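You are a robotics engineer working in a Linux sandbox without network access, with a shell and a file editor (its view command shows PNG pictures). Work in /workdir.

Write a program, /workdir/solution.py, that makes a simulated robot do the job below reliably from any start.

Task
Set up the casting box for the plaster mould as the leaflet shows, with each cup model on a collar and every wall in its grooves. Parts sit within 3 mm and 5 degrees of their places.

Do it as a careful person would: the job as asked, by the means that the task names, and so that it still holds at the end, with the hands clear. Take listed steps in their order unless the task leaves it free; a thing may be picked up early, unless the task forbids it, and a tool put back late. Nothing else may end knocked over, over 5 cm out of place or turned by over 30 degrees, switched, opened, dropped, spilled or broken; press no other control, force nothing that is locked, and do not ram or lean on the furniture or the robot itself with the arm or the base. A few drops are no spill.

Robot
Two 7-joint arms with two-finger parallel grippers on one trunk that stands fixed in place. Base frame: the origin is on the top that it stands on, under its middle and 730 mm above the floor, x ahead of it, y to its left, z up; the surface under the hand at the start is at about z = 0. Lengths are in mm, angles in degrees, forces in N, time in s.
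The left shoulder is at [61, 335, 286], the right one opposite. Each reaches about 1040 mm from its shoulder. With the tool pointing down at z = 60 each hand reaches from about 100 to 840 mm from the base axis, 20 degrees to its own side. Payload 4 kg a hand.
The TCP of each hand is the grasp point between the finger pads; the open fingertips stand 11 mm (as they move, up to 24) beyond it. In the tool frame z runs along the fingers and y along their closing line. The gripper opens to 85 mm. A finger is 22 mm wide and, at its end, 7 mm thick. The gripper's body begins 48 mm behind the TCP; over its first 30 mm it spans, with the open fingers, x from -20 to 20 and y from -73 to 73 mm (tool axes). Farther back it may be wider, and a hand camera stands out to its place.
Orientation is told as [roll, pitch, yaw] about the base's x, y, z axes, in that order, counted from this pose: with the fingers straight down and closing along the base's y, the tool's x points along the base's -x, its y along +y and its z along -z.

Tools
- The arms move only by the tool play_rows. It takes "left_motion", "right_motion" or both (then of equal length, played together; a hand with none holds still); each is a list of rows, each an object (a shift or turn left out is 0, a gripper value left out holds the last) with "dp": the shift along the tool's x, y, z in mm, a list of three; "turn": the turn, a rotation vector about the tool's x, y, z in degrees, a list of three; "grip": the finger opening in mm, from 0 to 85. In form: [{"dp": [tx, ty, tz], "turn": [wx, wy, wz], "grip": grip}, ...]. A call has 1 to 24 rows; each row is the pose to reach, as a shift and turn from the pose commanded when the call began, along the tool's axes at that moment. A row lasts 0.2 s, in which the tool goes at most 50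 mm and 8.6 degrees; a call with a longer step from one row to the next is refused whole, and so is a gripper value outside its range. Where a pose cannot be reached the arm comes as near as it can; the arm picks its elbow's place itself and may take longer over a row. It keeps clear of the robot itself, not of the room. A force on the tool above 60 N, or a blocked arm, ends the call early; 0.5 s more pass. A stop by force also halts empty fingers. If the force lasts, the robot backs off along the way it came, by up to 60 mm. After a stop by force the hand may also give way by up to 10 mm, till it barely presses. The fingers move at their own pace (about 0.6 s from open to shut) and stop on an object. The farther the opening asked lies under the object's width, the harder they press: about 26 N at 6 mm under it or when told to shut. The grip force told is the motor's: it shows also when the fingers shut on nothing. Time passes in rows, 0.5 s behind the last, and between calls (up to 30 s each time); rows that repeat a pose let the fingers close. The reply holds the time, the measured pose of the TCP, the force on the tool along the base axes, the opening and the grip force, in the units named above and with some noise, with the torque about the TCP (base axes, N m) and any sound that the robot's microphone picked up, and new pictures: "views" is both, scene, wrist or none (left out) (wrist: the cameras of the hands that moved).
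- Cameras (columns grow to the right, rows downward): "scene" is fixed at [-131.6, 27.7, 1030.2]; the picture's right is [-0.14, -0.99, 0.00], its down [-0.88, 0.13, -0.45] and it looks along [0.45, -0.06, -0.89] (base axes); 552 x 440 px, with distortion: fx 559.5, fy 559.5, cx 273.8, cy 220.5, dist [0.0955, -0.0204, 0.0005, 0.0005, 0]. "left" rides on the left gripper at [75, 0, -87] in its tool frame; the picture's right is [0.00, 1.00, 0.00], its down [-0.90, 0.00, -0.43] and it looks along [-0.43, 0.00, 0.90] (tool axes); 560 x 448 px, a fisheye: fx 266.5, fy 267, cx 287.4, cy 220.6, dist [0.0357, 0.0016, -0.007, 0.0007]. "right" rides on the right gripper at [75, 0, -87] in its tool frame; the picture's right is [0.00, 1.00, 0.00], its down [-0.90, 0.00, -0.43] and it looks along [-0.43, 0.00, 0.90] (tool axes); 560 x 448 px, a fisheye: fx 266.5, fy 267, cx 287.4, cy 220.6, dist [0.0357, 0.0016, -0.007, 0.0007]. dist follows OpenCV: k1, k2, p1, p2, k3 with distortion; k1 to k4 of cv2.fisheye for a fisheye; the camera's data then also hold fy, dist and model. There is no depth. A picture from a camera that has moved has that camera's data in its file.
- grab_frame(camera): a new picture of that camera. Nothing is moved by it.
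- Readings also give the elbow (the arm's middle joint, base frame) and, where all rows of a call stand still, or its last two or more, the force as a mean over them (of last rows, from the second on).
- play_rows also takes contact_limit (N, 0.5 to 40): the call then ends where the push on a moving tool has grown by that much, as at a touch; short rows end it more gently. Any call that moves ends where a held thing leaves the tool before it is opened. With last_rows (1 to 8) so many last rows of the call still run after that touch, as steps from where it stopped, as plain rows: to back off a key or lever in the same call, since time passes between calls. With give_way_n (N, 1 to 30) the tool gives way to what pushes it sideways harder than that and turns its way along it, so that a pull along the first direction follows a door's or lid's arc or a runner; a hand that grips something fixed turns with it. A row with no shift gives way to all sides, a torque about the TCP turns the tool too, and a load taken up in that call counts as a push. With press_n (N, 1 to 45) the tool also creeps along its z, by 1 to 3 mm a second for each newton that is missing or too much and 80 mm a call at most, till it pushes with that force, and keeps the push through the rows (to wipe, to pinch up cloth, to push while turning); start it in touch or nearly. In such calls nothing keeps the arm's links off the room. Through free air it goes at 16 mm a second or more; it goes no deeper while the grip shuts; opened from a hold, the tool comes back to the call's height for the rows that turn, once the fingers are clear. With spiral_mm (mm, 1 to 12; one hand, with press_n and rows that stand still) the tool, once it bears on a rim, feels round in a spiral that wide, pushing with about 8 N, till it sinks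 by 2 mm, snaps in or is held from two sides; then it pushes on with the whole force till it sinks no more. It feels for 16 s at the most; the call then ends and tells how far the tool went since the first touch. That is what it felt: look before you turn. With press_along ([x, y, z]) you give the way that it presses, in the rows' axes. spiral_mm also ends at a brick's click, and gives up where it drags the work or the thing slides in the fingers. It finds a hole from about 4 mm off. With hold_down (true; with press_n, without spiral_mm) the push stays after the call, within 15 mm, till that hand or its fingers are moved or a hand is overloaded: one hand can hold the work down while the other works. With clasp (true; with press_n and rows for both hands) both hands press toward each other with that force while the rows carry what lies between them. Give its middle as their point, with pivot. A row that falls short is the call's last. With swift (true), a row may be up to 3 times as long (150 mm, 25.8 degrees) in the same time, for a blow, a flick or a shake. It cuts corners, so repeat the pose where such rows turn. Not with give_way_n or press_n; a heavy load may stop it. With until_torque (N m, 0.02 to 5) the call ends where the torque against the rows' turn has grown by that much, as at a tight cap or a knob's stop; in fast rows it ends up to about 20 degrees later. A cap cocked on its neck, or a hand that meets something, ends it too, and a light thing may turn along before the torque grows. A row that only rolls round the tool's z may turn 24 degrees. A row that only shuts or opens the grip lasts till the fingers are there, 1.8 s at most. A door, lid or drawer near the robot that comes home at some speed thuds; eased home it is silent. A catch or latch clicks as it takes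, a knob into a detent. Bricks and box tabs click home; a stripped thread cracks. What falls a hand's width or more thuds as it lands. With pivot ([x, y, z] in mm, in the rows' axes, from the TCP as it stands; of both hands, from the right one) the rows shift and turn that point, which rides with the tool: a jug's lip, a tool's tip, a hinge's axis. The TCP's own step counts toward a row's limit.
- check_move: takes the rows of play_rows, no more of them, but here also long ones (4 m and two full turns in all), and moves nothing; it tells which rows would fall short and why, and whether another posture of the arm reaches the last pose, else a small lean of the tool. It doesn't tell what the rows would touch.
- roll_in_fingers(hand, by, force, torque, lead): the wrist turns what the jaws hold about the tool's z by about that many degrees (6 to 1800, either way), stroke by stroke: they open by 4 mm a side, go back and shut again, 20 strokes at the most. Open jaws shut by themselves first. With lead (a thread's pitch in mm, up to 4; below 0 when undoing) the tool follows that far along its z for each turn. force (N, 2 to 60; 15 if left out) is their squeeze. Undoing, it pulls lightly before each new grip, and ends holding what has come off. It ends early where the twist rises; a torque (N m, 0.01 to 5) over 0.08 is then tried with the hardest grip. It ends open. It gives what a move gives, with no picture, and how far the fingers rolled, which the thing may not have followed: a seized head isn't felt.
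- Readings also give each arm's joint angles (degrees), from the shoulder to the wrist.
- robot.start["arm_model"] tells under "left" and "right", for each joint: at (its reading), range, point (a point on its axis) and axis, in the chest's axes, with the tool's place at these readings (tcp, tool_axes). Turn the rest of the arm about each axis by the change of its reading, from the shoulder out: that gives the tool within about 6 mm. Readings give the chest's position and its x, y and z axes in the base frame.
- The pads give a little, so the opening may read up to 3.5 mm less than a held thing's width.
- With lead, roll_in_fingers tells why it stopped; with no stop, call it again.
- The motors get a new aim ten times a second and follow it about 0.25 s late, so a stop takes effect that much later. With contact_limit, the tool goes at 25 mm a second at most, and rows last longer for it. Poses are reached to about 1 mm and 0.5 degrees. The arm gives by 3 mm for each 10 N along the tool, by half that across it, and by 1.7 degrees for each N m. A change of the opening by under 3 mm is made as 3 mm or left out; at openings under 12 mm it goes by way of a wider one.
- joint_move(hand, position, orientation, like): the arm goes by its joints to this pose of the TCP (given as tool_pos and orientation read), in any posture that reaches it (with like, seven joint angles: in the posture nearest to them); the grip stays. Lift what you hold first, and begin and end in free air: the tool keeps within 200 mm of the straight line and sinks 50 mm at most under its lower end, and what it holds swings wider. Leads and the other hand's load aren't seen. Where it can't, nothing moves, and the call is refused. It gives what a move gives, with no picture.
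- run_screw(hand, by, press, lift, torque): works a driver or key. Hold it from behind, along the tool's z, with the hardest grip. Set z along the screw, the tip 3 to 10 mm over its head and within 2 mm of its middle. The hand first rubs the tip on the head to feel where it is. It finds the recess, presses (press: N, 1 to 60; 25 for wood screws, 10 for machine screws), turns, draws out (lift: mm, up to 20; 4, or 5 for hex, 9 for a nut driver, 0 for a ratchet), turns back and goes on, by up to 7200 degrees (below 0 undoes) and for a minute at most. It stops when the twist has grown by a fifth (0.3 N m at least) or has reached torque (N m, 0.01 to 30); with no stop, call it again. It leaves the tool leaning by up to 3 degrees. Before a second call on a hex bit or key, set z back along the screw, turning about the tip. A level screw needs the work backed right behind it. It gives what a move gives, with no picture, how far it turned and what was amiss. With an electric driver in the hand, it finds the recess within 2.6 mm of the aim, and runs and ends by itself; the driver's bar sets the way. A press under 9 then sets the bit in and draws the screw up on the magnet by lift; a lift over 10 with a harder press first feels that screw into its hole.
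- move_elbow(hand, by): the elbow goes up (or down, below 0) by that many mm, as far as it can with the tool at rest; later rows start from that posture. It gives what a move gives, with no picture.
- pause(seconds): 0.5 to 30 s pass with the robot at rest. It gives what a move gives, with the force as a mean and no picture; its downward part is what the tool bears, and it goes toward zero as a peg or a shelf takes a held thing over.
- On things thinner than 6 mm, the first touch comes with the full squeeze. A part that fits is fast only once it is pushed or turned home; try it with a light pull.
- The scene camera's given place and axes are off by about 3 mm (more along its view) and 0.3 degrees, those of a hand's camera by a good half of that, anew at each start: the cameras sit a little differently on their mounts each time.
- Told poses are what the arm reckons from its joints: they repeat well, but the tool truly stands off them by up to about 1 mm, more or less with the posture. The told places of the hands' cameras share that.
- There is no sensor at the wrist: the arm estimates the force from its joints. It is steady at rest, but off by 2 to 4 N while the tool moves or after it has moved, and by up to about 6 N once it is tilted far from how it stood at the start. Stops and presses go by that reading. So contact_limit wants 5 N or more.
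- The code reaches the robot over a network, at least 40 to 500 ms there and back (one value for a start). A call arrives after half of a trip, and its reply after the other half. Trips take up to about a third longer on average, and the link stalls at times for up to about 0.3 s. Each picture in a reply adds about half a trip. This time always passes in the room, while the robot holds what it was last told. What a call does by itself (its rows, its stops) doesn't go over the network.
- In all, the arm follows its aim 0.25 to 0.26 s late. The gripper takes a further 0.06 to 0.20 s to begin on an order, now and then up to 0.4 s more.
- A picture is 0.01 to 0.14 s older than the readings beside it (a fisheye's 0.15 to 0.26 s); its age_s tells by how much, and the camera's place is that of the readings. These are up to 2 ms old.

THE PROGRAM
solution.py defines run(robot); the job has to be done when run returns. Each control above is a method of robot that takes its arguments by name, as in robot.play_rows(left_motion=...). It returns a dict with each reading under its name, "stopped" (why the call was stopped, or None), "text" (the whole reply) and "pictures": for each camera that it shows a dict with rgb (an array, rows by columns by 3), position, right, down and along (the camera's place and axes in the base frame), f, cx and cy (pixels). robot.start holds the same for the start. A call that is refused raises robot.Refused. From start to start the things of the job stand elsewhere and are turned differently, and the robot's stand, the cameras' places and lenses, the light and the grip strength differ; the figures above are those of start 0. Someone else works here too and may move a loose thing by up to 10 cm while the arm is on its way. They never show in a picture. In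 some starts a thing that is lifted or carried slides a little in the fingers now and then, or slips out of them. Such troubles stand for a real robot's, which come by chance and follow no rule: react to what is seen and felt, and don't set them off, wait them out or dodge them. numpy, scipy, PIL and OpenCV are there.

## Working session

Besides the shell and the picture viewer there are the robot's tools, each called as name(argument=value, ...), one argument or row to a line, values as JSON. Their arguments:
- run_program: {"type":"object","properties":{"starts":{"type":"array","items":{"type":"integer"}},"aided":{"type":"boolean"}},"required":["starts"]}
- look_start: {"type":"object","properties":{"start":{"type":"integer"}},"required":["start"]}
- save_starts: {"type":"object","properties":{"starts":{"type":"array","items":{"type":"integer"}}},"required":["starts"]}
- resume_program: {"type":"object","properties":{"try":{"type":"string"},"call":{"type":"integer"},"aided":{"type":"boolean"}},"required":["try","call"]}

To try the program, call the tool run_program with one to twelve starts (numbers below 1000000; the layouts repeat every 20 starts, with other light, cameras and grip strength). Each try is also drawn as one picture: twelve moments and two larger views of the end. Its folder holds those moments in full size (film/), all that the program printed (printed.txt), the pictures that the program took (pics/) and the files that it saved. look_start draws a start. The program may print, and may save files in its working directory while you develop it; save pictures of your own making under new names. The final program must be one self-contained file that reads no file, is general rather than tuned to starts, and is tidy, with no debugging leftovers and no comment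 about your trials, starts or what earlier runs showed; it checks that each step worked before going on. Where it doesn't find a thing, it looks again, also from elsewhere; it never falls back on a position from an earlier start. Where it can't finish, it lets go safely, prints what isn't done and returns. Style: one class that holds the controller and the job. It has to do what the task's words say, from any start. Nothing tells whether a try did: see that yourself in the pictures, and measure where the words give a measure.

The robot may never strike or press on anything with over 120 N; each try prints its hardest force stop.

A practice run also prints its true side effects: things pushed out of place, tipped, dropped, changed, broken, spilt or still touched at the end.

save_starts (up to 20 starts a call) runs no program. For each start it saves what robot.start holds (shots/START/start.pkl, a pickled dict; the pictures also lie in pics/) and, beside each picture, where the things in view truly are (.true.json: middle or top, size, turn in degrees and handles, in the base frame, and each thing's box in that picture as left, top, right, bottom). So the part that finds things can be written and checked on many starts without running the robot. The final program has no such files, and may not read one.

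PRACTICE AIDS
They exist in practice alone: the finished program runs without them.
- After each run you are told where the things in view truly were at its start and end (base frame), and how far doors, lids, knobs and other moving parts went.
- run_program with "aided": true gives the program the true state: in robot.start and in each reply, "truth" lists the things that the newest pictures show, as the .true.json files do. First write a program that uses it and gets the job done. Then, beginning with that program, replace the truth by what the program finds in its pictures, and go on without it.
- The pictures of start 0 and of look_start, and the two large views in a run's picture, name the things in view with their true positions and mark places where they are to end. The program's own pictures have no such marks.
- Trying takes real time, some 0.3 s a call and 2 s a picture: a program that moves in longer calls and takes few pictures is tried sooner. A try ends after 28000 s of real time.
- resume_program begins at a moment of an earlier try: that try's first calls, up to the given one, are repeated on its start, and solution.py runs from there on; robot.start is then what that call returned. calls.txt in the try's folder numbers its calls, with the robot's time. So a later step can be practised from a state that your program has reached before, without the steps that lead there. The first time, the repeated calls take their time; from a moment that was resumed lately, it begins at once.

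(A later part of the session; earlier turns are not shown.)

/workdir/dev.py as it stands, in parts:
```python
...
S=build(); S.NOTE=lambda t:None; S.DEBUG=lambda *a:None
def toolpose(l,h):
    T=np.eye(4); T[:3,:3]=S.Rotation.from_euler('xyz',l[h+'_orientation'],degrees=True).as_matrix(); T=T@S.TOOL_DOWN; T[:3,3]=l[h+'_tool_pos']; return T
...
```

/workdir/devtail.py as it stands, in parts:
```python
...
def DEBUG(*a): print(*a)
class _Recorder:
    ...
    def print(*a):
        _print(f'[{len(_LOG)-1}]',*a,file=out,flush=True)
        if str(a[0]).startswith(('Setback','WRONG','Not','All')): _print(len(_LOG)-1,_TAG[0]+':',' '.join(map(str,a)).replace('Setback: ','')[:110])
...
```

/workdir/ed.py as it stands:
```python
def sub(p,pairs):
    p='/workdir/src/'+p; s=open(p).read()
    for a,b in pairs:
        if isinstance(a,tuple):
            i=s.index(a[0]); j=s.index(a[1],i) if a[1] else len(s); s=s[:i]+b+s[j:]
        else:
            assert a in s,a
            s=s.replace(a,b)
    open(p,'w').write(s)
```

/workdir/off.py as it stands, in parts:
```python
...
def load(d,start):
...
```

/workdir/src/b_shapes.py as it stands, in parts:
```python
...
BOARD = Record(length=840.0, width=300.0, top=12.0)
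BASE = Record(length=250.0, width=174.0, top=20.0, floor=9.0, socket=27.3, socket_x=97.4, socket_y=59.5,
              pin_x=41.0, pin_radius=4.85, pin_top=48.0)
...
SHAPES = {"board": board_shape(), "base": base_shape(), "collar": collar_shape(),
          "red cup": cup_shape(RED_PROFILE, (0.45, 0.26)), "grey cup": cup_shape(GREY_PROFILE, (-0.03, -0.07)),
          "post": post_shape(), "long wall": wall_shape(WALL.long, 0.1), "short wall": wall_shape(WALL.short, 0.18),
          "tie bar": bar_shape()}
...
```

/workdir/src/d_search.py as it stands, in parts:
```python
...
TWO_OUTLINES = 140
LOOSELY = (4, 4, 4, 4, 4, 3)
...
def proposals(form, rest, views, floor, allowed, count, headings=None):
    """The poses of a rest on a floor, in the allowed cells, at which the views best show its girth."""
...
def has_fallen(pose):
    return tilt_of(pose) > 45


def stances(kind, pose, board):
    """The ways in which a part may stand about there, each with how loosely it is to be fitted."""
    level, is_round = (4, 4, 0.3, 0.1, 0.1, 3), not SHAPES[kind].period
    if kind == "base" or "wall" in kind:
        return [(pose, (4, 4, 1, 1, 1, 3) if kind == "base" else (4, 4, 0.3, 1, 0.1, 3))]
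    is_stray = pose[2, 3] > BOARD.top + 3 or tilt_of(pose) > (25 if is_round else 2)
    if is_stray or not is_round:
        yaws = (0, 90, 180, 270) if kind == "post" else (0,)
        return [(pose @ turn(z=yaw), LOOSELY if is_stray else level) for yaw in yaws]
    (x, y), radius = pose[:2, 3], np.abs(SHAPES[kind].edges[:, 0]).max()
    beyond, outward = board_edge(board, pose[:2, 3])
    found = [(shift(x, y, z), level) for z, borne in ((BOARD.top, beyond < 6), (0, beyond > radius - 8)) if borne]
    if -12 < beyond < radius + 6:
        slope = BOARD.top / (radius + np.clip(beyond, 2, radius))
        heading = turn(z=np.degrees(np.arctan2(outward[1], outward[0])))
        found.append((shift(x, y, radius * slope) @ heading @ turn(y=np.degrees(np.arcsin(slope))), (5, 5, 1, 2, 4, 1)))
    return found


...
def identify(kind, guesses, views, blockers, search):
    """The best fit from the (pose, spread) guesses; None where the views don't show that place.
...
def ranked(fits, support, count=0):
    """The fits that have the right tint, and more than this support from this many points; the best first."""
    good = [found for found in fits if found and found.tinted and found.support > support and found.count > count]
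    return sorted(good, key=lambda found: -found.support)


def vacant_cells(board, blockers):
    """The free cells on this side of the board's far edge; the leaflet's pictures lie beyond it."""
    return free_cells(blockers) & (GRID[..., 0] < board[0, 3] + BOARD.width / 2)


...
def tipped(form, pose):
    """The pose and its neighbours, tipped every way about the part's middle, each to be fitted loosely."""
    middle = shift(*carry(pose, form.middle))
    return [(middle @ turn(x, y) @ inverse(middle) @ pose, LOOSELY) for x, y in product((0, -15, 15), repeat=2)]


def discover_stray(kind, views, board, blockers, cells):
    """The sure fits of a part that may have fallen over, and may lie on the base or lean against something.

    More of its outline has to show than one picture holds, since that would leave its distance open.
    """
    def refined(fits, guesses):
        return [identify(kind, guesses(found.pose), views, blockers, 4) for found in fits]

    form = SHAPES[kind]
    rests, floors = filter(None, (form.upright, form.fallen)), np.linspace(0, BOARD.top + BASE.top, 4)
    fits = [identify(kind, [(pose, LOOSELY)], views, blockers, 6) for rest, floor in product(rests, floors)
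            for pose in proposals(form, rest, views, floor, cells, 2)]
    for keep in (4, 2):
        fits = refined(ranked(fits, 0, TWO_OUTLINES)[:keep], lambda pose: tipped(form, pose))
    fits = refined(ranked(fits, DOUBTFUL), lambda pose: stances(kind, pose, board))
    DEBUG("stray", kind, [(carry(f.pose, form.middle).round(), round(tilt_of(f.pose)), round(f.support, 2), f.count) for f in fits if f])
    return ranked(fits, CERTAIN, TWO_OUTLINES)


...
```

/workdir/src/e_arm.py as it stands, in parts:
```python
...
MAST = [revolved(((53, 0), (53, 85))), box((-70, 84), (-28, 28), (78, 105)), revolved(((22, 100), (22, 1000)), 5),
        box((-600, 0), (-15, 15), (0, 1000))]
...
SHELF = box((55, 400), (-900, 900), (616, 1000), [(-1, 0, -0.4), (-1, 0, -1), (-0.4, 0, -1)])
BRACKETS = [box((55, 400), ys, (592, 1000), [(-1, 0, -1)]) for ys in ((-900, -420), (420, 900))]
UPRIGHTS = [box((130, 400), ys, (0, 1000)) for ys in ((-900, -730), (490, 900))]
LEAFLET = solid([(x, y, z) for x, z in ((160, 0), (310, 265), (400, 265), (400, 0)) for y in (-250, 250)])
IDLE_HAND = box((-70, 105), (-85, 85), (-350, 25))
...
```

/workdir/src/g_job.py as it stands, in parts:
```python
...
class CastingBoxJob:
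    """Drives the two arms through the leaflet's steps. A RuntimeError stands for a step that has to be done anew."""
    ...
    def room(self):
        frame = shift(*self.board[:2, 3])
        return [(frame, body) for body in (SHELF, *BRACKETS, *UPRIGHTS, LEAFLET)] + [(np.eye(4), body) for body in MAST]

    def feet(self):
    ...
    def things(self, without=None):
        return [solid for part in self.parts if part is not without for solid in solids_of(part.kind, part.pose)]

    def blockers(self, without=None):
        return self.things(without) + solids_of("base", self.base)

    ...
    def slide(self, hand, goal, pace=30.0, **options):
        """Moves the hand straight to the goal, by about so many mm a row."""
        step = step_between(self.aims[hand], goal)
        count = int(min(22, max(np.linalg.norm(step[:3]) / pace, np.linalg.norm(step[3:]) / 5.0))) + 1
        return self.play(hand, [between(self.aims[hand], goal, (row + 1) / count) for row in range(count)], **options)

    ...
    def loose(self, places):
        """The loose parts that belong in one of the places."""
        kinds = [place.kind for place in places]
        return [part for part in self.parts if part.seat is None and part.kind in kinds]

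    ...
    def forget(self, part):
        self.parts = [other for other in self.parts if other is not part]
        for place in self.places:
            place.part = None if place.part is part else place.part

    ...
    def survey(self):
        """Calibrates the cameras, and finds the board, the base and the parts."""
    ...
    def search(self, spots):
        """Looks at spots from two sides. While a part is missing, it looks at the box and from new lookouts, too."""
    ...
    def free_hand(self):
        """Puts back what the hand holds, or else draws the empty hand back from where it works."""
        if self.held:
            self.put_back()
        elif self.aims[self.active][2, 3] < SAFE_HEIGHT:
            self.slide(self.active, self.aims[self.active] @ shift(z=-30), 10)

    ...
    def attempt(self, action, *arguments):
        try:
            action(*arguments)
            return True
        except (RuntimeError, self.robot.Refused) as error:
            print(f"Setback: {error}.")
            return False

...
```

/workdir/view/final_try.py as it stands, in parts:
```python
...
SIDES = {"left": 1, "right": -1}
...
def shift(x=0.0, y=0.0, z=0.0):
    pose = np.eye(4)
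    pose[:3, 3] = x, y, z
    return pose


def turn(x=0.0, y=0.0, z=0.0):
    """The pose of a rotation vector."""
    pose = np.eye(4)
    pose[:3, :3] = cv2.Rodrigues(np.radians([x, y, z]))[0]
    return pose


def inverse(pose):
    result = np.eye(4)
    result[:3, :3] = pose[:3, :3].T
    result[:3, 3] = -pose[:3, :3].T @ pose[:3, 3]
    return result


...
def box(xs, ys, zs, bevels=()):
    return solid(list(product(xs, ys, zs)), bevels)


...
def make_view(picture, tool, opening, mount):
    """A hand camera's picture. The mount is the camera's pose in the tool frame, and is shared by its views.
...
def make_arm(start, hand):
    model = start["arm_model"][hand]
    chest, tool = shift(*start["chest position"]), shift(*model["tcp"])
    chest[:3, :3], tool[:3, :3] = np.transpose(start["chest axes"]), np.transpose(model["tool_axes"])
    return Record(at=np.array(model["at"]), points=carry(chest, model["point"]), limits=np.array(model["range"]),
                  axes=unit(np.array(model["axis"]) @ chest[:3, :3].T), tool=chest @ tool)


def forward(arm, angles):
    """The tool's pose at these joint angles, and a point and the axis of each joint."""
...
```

View /workdir/runs/041_start0/film.png

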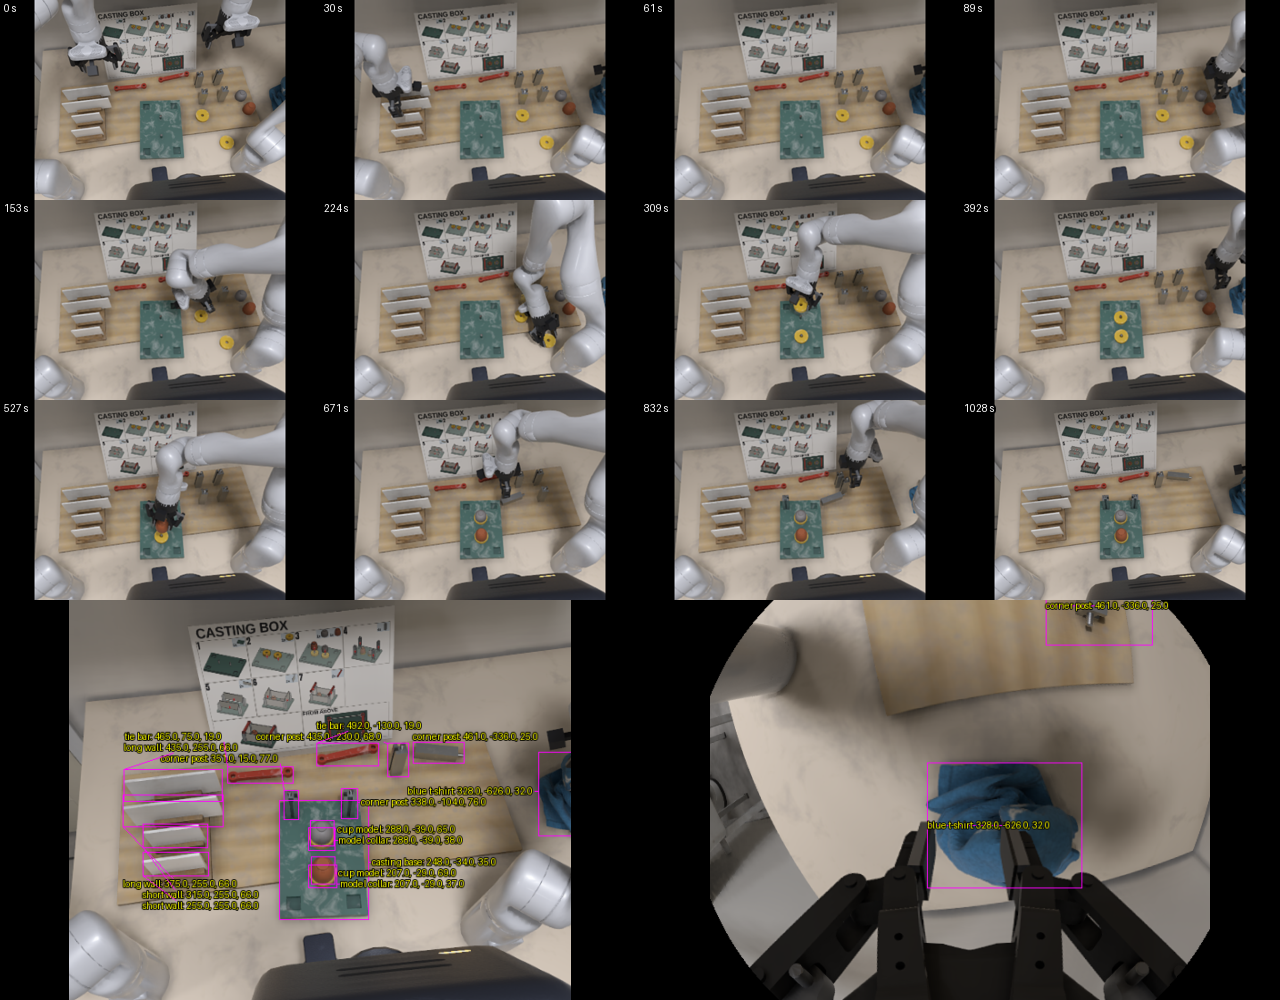

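```bash
cd /workdir && cat > t46.py <<'EOF'
from dev import *
import re
for d in sorted(glob.glob('runs/0[234]*/log.pkl')):
    if d[5:8] not in ('028','029','031','033','040','041'): continue
    d=d[:-8]
    m=re.search(r'board \[\s*([-\d.]+)\s+([-\d.]+)',open(d+'/log.txt').read())
    if not m: continue
    bx,by=float(m[1]),float(m[2]); L=pickle.load(open(d+'/log.pkl','rb')); out=[]
    for h in S.HANDS:
        arm=S.make_arm(L[0],h); P=np.array([S.forward(arm,np.array(l[h+'_joint angles']))[1][[3,5]] for l in L[8:] if h+'_joint angles' in l])
        s=S.SIDES[h]
        for j,nm in enumerate(('elbow','wrist')):
            k=(s*P[:,j,1]).argmax(); out.append(f'{h[0]}{nm[0]} {(P[k,j]-(bx,by,0)).round().astype(int)}')
    print(d[5:],round(bx),round(by),*out,flush=True); del L
EOF
python t46.py
```

```text
028_start10 360 15 le [-258  355  703] lw [-71 506 500] re [ -16 -558  512] rw [  65 -610  341]
028_start2 360 65 le [-259  307  703] lw [-71 456 500] re [ -33 -666  466] rw [  49 -645  395]
028_start3 309 -93 le [-207  466  702] lw [-19 615 499] re [-358 -538  560] rw [-107 -548  408]
028_start7 360 -35 le [-259  406  703] lw [-71 556 500] re [  18 -499  471] rw [ 168 -589  342]
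029_start10 360 15 le [-195  387  687] lw [-36 523 475] re [-102 -687  431] rw [  43 -688  152]
029_start14 360 115 le [-210  294  689] lw [-72 406 500] re [-110 -616  620] rw [  27 -725  359]
029_start17 361 1 le [-259  370  703] lw [-71 520 500] re [-104 -574  568] rw [-151 -630  352]
029_start18 357 29 le [-254  342  703] lw [-66 493 500] re [ -27 -591  511] rw [  49 -646  212]
031_start125 360 15 le [-259  357  703] lw [-71 506 500] re [ -23 -411  596] rw [ -72 -536  499]
031_start126 310 65 le [-219  474  650] lw [-105  498  431] re [ -28 -510  625] rw [ -20 -586  500]
031_start128 360 15 le [-259  356  703] lw [-71 507 500] re [ -86 -411  642] rw [ -70 -536  499]
031_start131 360 15 le [-257  355  703] lw [-70 506 500] re [ -73 -498  605] rw [ -69 -535  500]
031_start132 356 13 le [-254  358  702] lw [-66 507 499] re [ -20 -419  594] rw [ -65 -534  500]
031_start154 360 115 le [-212  296  689] lw [-70 406 499] re [-258 -486  702] rw [ -71 -637  500]
031_start209 360 15 le [-259  357  702] lw [-72 507 500] re [ -54 -487  596] rw [ -70 -536  499]
031_start215 310 65 le [-153  422  664] lw [-104  512  431] re [  -1 -643  518] rw [ -21 -585  500]
033_start241 360 -35 le [-259  406  703] lw [-71 556 500] re [ -47 -423  597] rw [ -71 -486  500]
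033_start247 360 -35 le [-258  406  703] lw [-71 557 500] re [-103 -401  642] rw [ -72 -487  500]
033_start256 360 -85 le [-259  455  702] lw [-71 606 499] re [-122 -387  640] rw [ -39 -449  396]
033_start260 360 -35 le [-259  406  703] lw [-71 556 500] re [ -93 -390  640] rw [ -72 -486  499]
033_start261 361 -35 le [-258  404  703] lw [-72 556 500] re [ -49 -427  596] rw [ -72 -486  500]
033_start268 360 15 le [-259  356  703] lw [-72 505 499] re [ -86 -411  642] rw [ -70 -537  500]
040_start1 360 -35 le [-259  407  703] lw [-70 556 499] re [ -46 -422  596] rw [ -72 -487  500]
040_start2 360 65 le [-257  308  702] lw [-71 457 500] re [-260 -437  703] rw [ -72 -586  500]
040_start5 361 15 le [-259  357  702] lw [-72 507 500] re [ -94 -620  527] rw [ -93 -650  248]
040_start9 361 16 le [-259  356  702] lw [-71 506 499] re [ -53 -485  596] rw [ -71 -537  500]
041_start0 360 -35 le [-256  403  702] lw [-70 555 499] re [ -79 -613  453] rw [  72 -728  202]
041_start12 356 12 le [-253  360  702] lw [-65 510 499] re [ -62 -433  624] rw [ -66 -533  500]
041_start3 309 -93 le [-206  464  702] lw [-20 615 499] re [-106 -474  603] rw [-111 -590  471]
041_start7 360 -35 le [-260  407  703] lw [-71 557 499] re [-106 -403  643] rw [ -70 -487  500]
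```

View /workdir/runs/038_start304/pics/000_scene.png

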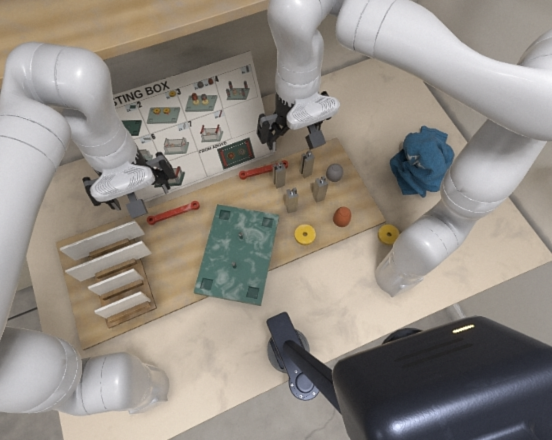

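```bash
cd /workdir && python - <<'EOF'
from ed import sub
sub('e_arm.py',[
('LEAFLET = solid','SIDE_WALL = box((-600, 400), (-900, -745), (0, 1000))\nLEAFLET = solid'),
])
sub('g_job.py',[
('''        frame = shift(*self.board[:2, 3])
        return [(frame, body) for body in (SHELF, *BRACKETS, *UPRIGHTS, LEAFLET)] + [(np.eye(4), body) for body in MAST]
''','''        frame, furniture = shift(*self.board[:2, 3]), (SHELF, *BRACKETS, *UPRIGHTS, SIDE_WALL, LEAFLET)
        return [(frame, body) for body in furniture] + [(np.eye(4), body) for body in MAST]
'''),
('''            self.slide(self.active, self.aims[self.active] @ shift(z=-30), 10)''','''            self.attempt(self.slide, self.active, self.aims[self.active] @ shift(z=-30), 10)'''),
])
sub('d_search.py',[
('''        yaws = (0, 90, 180, 270) if kind == "post" else (0,)
        return [(pose @ turn(z=yaw), LOOSELY if is_stray else level) for yaw in yaws]
''','''        middle = shift(*SHAPES[kind].middle)
        flips = (0, 180) if has_fallen(pose) and kind != "collar" else (0,)
        yaws = (0, 90, 180, 270) if kind == "post" else (0,)
        return [(pose @ middle @ turn(x=flip) @ turn(z=yaw) @ inverse(middle), LOOSELY if is_stray else level)
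                for flip, yaw in product(flips, yaws)]
'''),
(('    def refined(fits, guesses):','    DEBUG("stray"'),
'''    form = SHAPES[kind]
    rests, floors = filter(None, (form.upright, form.fallen)), np.linspace(0, BOARD.top + BASE.top, 4)
    fits = [identify(kind, [(pose, LOOSELY)], views, blockers, 6) for rest, floor in product(rests, floors)
            for pose in proposals(form, rest, views, floor, cells, 2)]
    for keep, tipping in ((5, False), (3, True), (2, True), (2, False)):
        fits = [identify(kind, tipped(form, found.pose) if tipping else stances(kind, found.pose, board), views,
                         blockers, 4) for found in ranked(fits, 0, TWO_OUTLINES)[:keep]]
'''),
])
EOF
cat > strays.py <<'EOF'
from dev import *
import types,time
def load(d,calls):
    L=pickle.load(open(f'runs/{d}/log.pkl','rb'))
    J=S.CastingBoxJob(types.SimpleNamespace(start=L[0],Refused=Exception)); V=[]; W={}
    for n,l in enumerate(L):
        for h,p in l.get('pictures',{}).items():
            if h=='scene' or n==0 or (len(V)>=11 and n not in calls): continue
            ll=l if h+'_orientation' in l else L[0]
            v=S.make_view(p,toolpose(ll,h),ll[h+'_grip_width'],J.mounts[h]); v.rgb=p['rgb']
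            if n in calls: W[n]=v
            else: V.append(v)
    it=iter(V); J.glance=lambda h:next(it); J.look_from=lambda *a:next(it); J.search=lambda s:None; J.survey()
    return J,W
def seat(J,places):
    for place in places:
        part=J.loose([place])[0]; part.seat=place.seat; part.pose=J.base@place.seat; place.part=part
EOF
grep -E "stray|found|\] part|held" runs/041_start0/log.txt | awk -F'[][]' '$2>=215' | sed 's/array(//g; s/np.float64//g' | cut -c1-140 | head -30
cat > t47.py <<'EOF'
from strays import *
J,W=load('041_start0',range(216,255)); seat(J,J.places[:4]); print(list(W))
for p in J.loose(J.steps[2]): J.forget(p)
ks=list(W); S.DEBUG=lambda *a:None
for f in S.discover_stray('post',[W[k] for k in ks[:2]],J.board,J.blockers(),S.vacant_cells(J.board,J.things())): print('far',f.pose[:3,3],f.pose[:3,2],f.support)
pose=S.shift(356,-157,25)@S.turn(z=-77)@S.turn(y=90)@S.shift(z=-75)
near=[W[k] for k in ks if 244<=k<=250]; ims=[]
for P in (pose,pose@S.shift(z=150)@S.turn(x=180)):
    P=S.identify('post',[(P,S.LOOSELY)],near,J.blockers(),8).pose
    for g in S.stances('post',P,J.board):
        f=S.identify('post',[g],near,J.blockers(),6); print(f.pose[:3,3],f.pose[:3,2],round(f.support,2),f.count)
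cv2.imwrite('view/a.png',np.hstack([v.rgb for v in near])[...,::-1])
EOF
python t47.py
```

```text
[220] stray post [([ 404., -248.,   59.]), 0, (0.72), 416), ([ 482., -164.,   73.]), 32, (0.57), 300)]
[220] found post [ 403.59 -248.29   10.89] 0 0.71
[224] part [ 0.42  0.19  0.07 -0.01  0.03 -0.05] 0.79 143
[224] part [-0.21 -0.04  0.08 -0.02  0.07 -0.16] 0.79 290
[226] part [-0.38  0.27 -0.15  0.   -0.01 -0.17] 0.87 136
[226] part [ 0.21 -0.12  0.21 -0.01  0.05  0.17] 0.8 426
[230] held [ 0.53 -0.02 -0.68  0.06  0.15 -0.02] 0.82 0.82
[233] held [-0.    0.01  0.09  0.02 -0.1  -0.01] 0.76 0.77
[234] held [-0.2   0.01  0.05  0.02  0.14 -0.01] 0.77 0.77
[244] stray post [([ 365., -188.,   28.]), 86, (0.81), 276), ([ 365., -188.,   28.]), 86, (0.81), 276)]
[244] found post [ 377.15 -234.76   24.5 ] 86 0.81
[248] part
[248] part [   0.14   -0.47    0.      2.23   -0.14 -179.13] 0.82 65
[250] part
[250] part [  0.49  -0.07   0.27   0.62  -0.69 -88.99] 0.82 66
[254] held [-1.77  0.13 -0.29 -0.01 -1.14 -0.01] 0.59 0.6
[218, 220, 223, 224, 226, 230, 233, 234, 240, 242, 244, 247, 248, 250, 254]
far [ 376.48 -235.69   24.23] [-0.24  0.97  0.01] 0.9135745165551576
far [ 376.48 -235.69   24.23] [-0.24  0.97  0.01] 0.913565643576205
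[337.36 -84.42  25.72] [ 0.26 -0.96 -0.01] 0.29 419
[337.32 -84.19  25.89] [ 0.26 -0.96 -0.01] 0.31 380
[337.37 -84.4   25.61] [ 0.26 -0.96 -0.  ] 0.33 387
[337.3  -84.07  26.05] [ 0.26 -0.96 -0.02] 0.31 424
[ 363.51 -179.44   20.46] [-0.26  0.96  0.04] 0.33 399
[ 363.41 -179.03   21.56] [-0.27  0.96 -0.  ] 0.32 372
[ 363.27 -178.5    21.99] [-0.27  0.96  0.01] 0.31 368
[ 363.14 -178.26   21.52] [-0.26  0.96  0.06] 0.32 415
[ 375.16 -231.61   30.98] [-0.24  0.97 -0.1 ] 0.4 483
[ 375.21 -231.8    30.91] [-0.24  0.97 -0.11] 0.4 496
[ 375.19 -231.62   30.89] [-0.24  0.97 -0.1 ] 0.4 492
[ 374.63 -229.52   33.79] [-0.23  0.96 -0.13] 0.41 446
[ 351.62 -135.37   22.81] [ 0.24 -0.97  0.08] 0.41 490
[ 351.78 -136.4    20.62] [ 0.24 -0.97  0.1 ] 0.43 458
[ 351.73 -136.02   21.54] [ 0.24 -0.97  0.09] 0.4 439
[ 351.66 -135.66   22.41] [ 0.24 -0.97  0.08] 0.4 478
```

View /workdir/view/a.png

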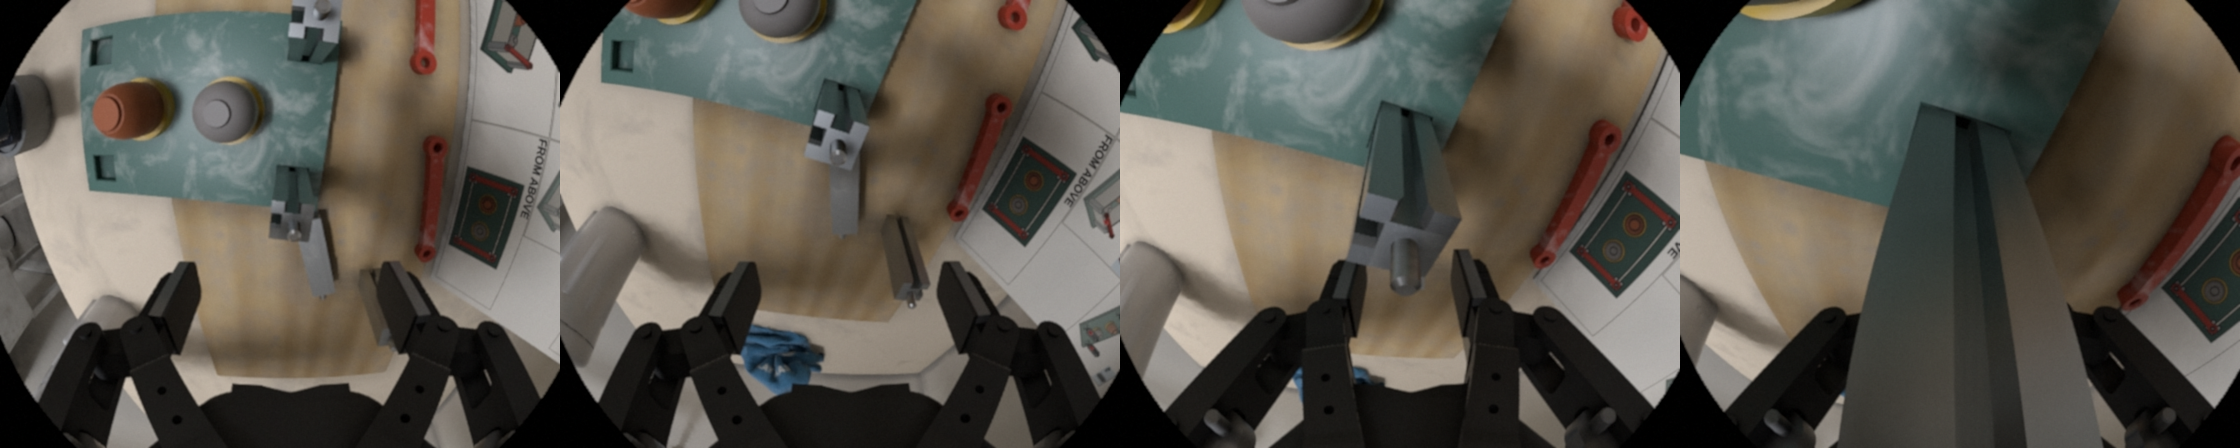

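```bash
cd /workdir && cp -r src src_bak_041 && python final.py && wc -l solution.py && ls
```

```text
used once: ['class', '__init__']
1706 lines
1705 solution.py
cache
cache_short.pkl
cam.py
contacts.pkl
dev.py
devtail.py
dims.py
ed.py
final.py
final_candidate_1.py
held.pkl
heldset.py
jm.py
kin.py
m241.pkl
mk.sh
mkp.sh
mks.sh
mv.py
o1.txt
o2.txt
off.py
pic.py
pics
probe_drop.py
probe_stray.py
probe_topple.py
probe_wall.py
replay.py
runs
sheet.py
shots
show.py
showlog.py
sim.py
solution.py
src
src_bak_016
src_bak_023
src_bak_026
src_bak_029
src_bak_031
src_bak_037
src_bak_041
start0
state241.pkl
strays.py
t1.py
t10.py
t11.py
t12.py
t13.py
t14.py
t15.py
t16.py
t17.py
t18.py
t19.py
t2.py
t20.py
t21.py
t22.py
t23.py
t24.py
t25.py
t26.py
t27.py
t28.py
t29.py
t3.py
t30.py
t31.py
t32.py
t33.py
t34.py
t35.py
t36.py
t37.py
t38.py
t4.py
t40.py
t41.py
t42.py
t43.py
t44.py
t45.py
t46.py
t47.py
t5.py
t6.py
t7.py
t8.py
t9.py
view
walls.pkl
wallset.py
```

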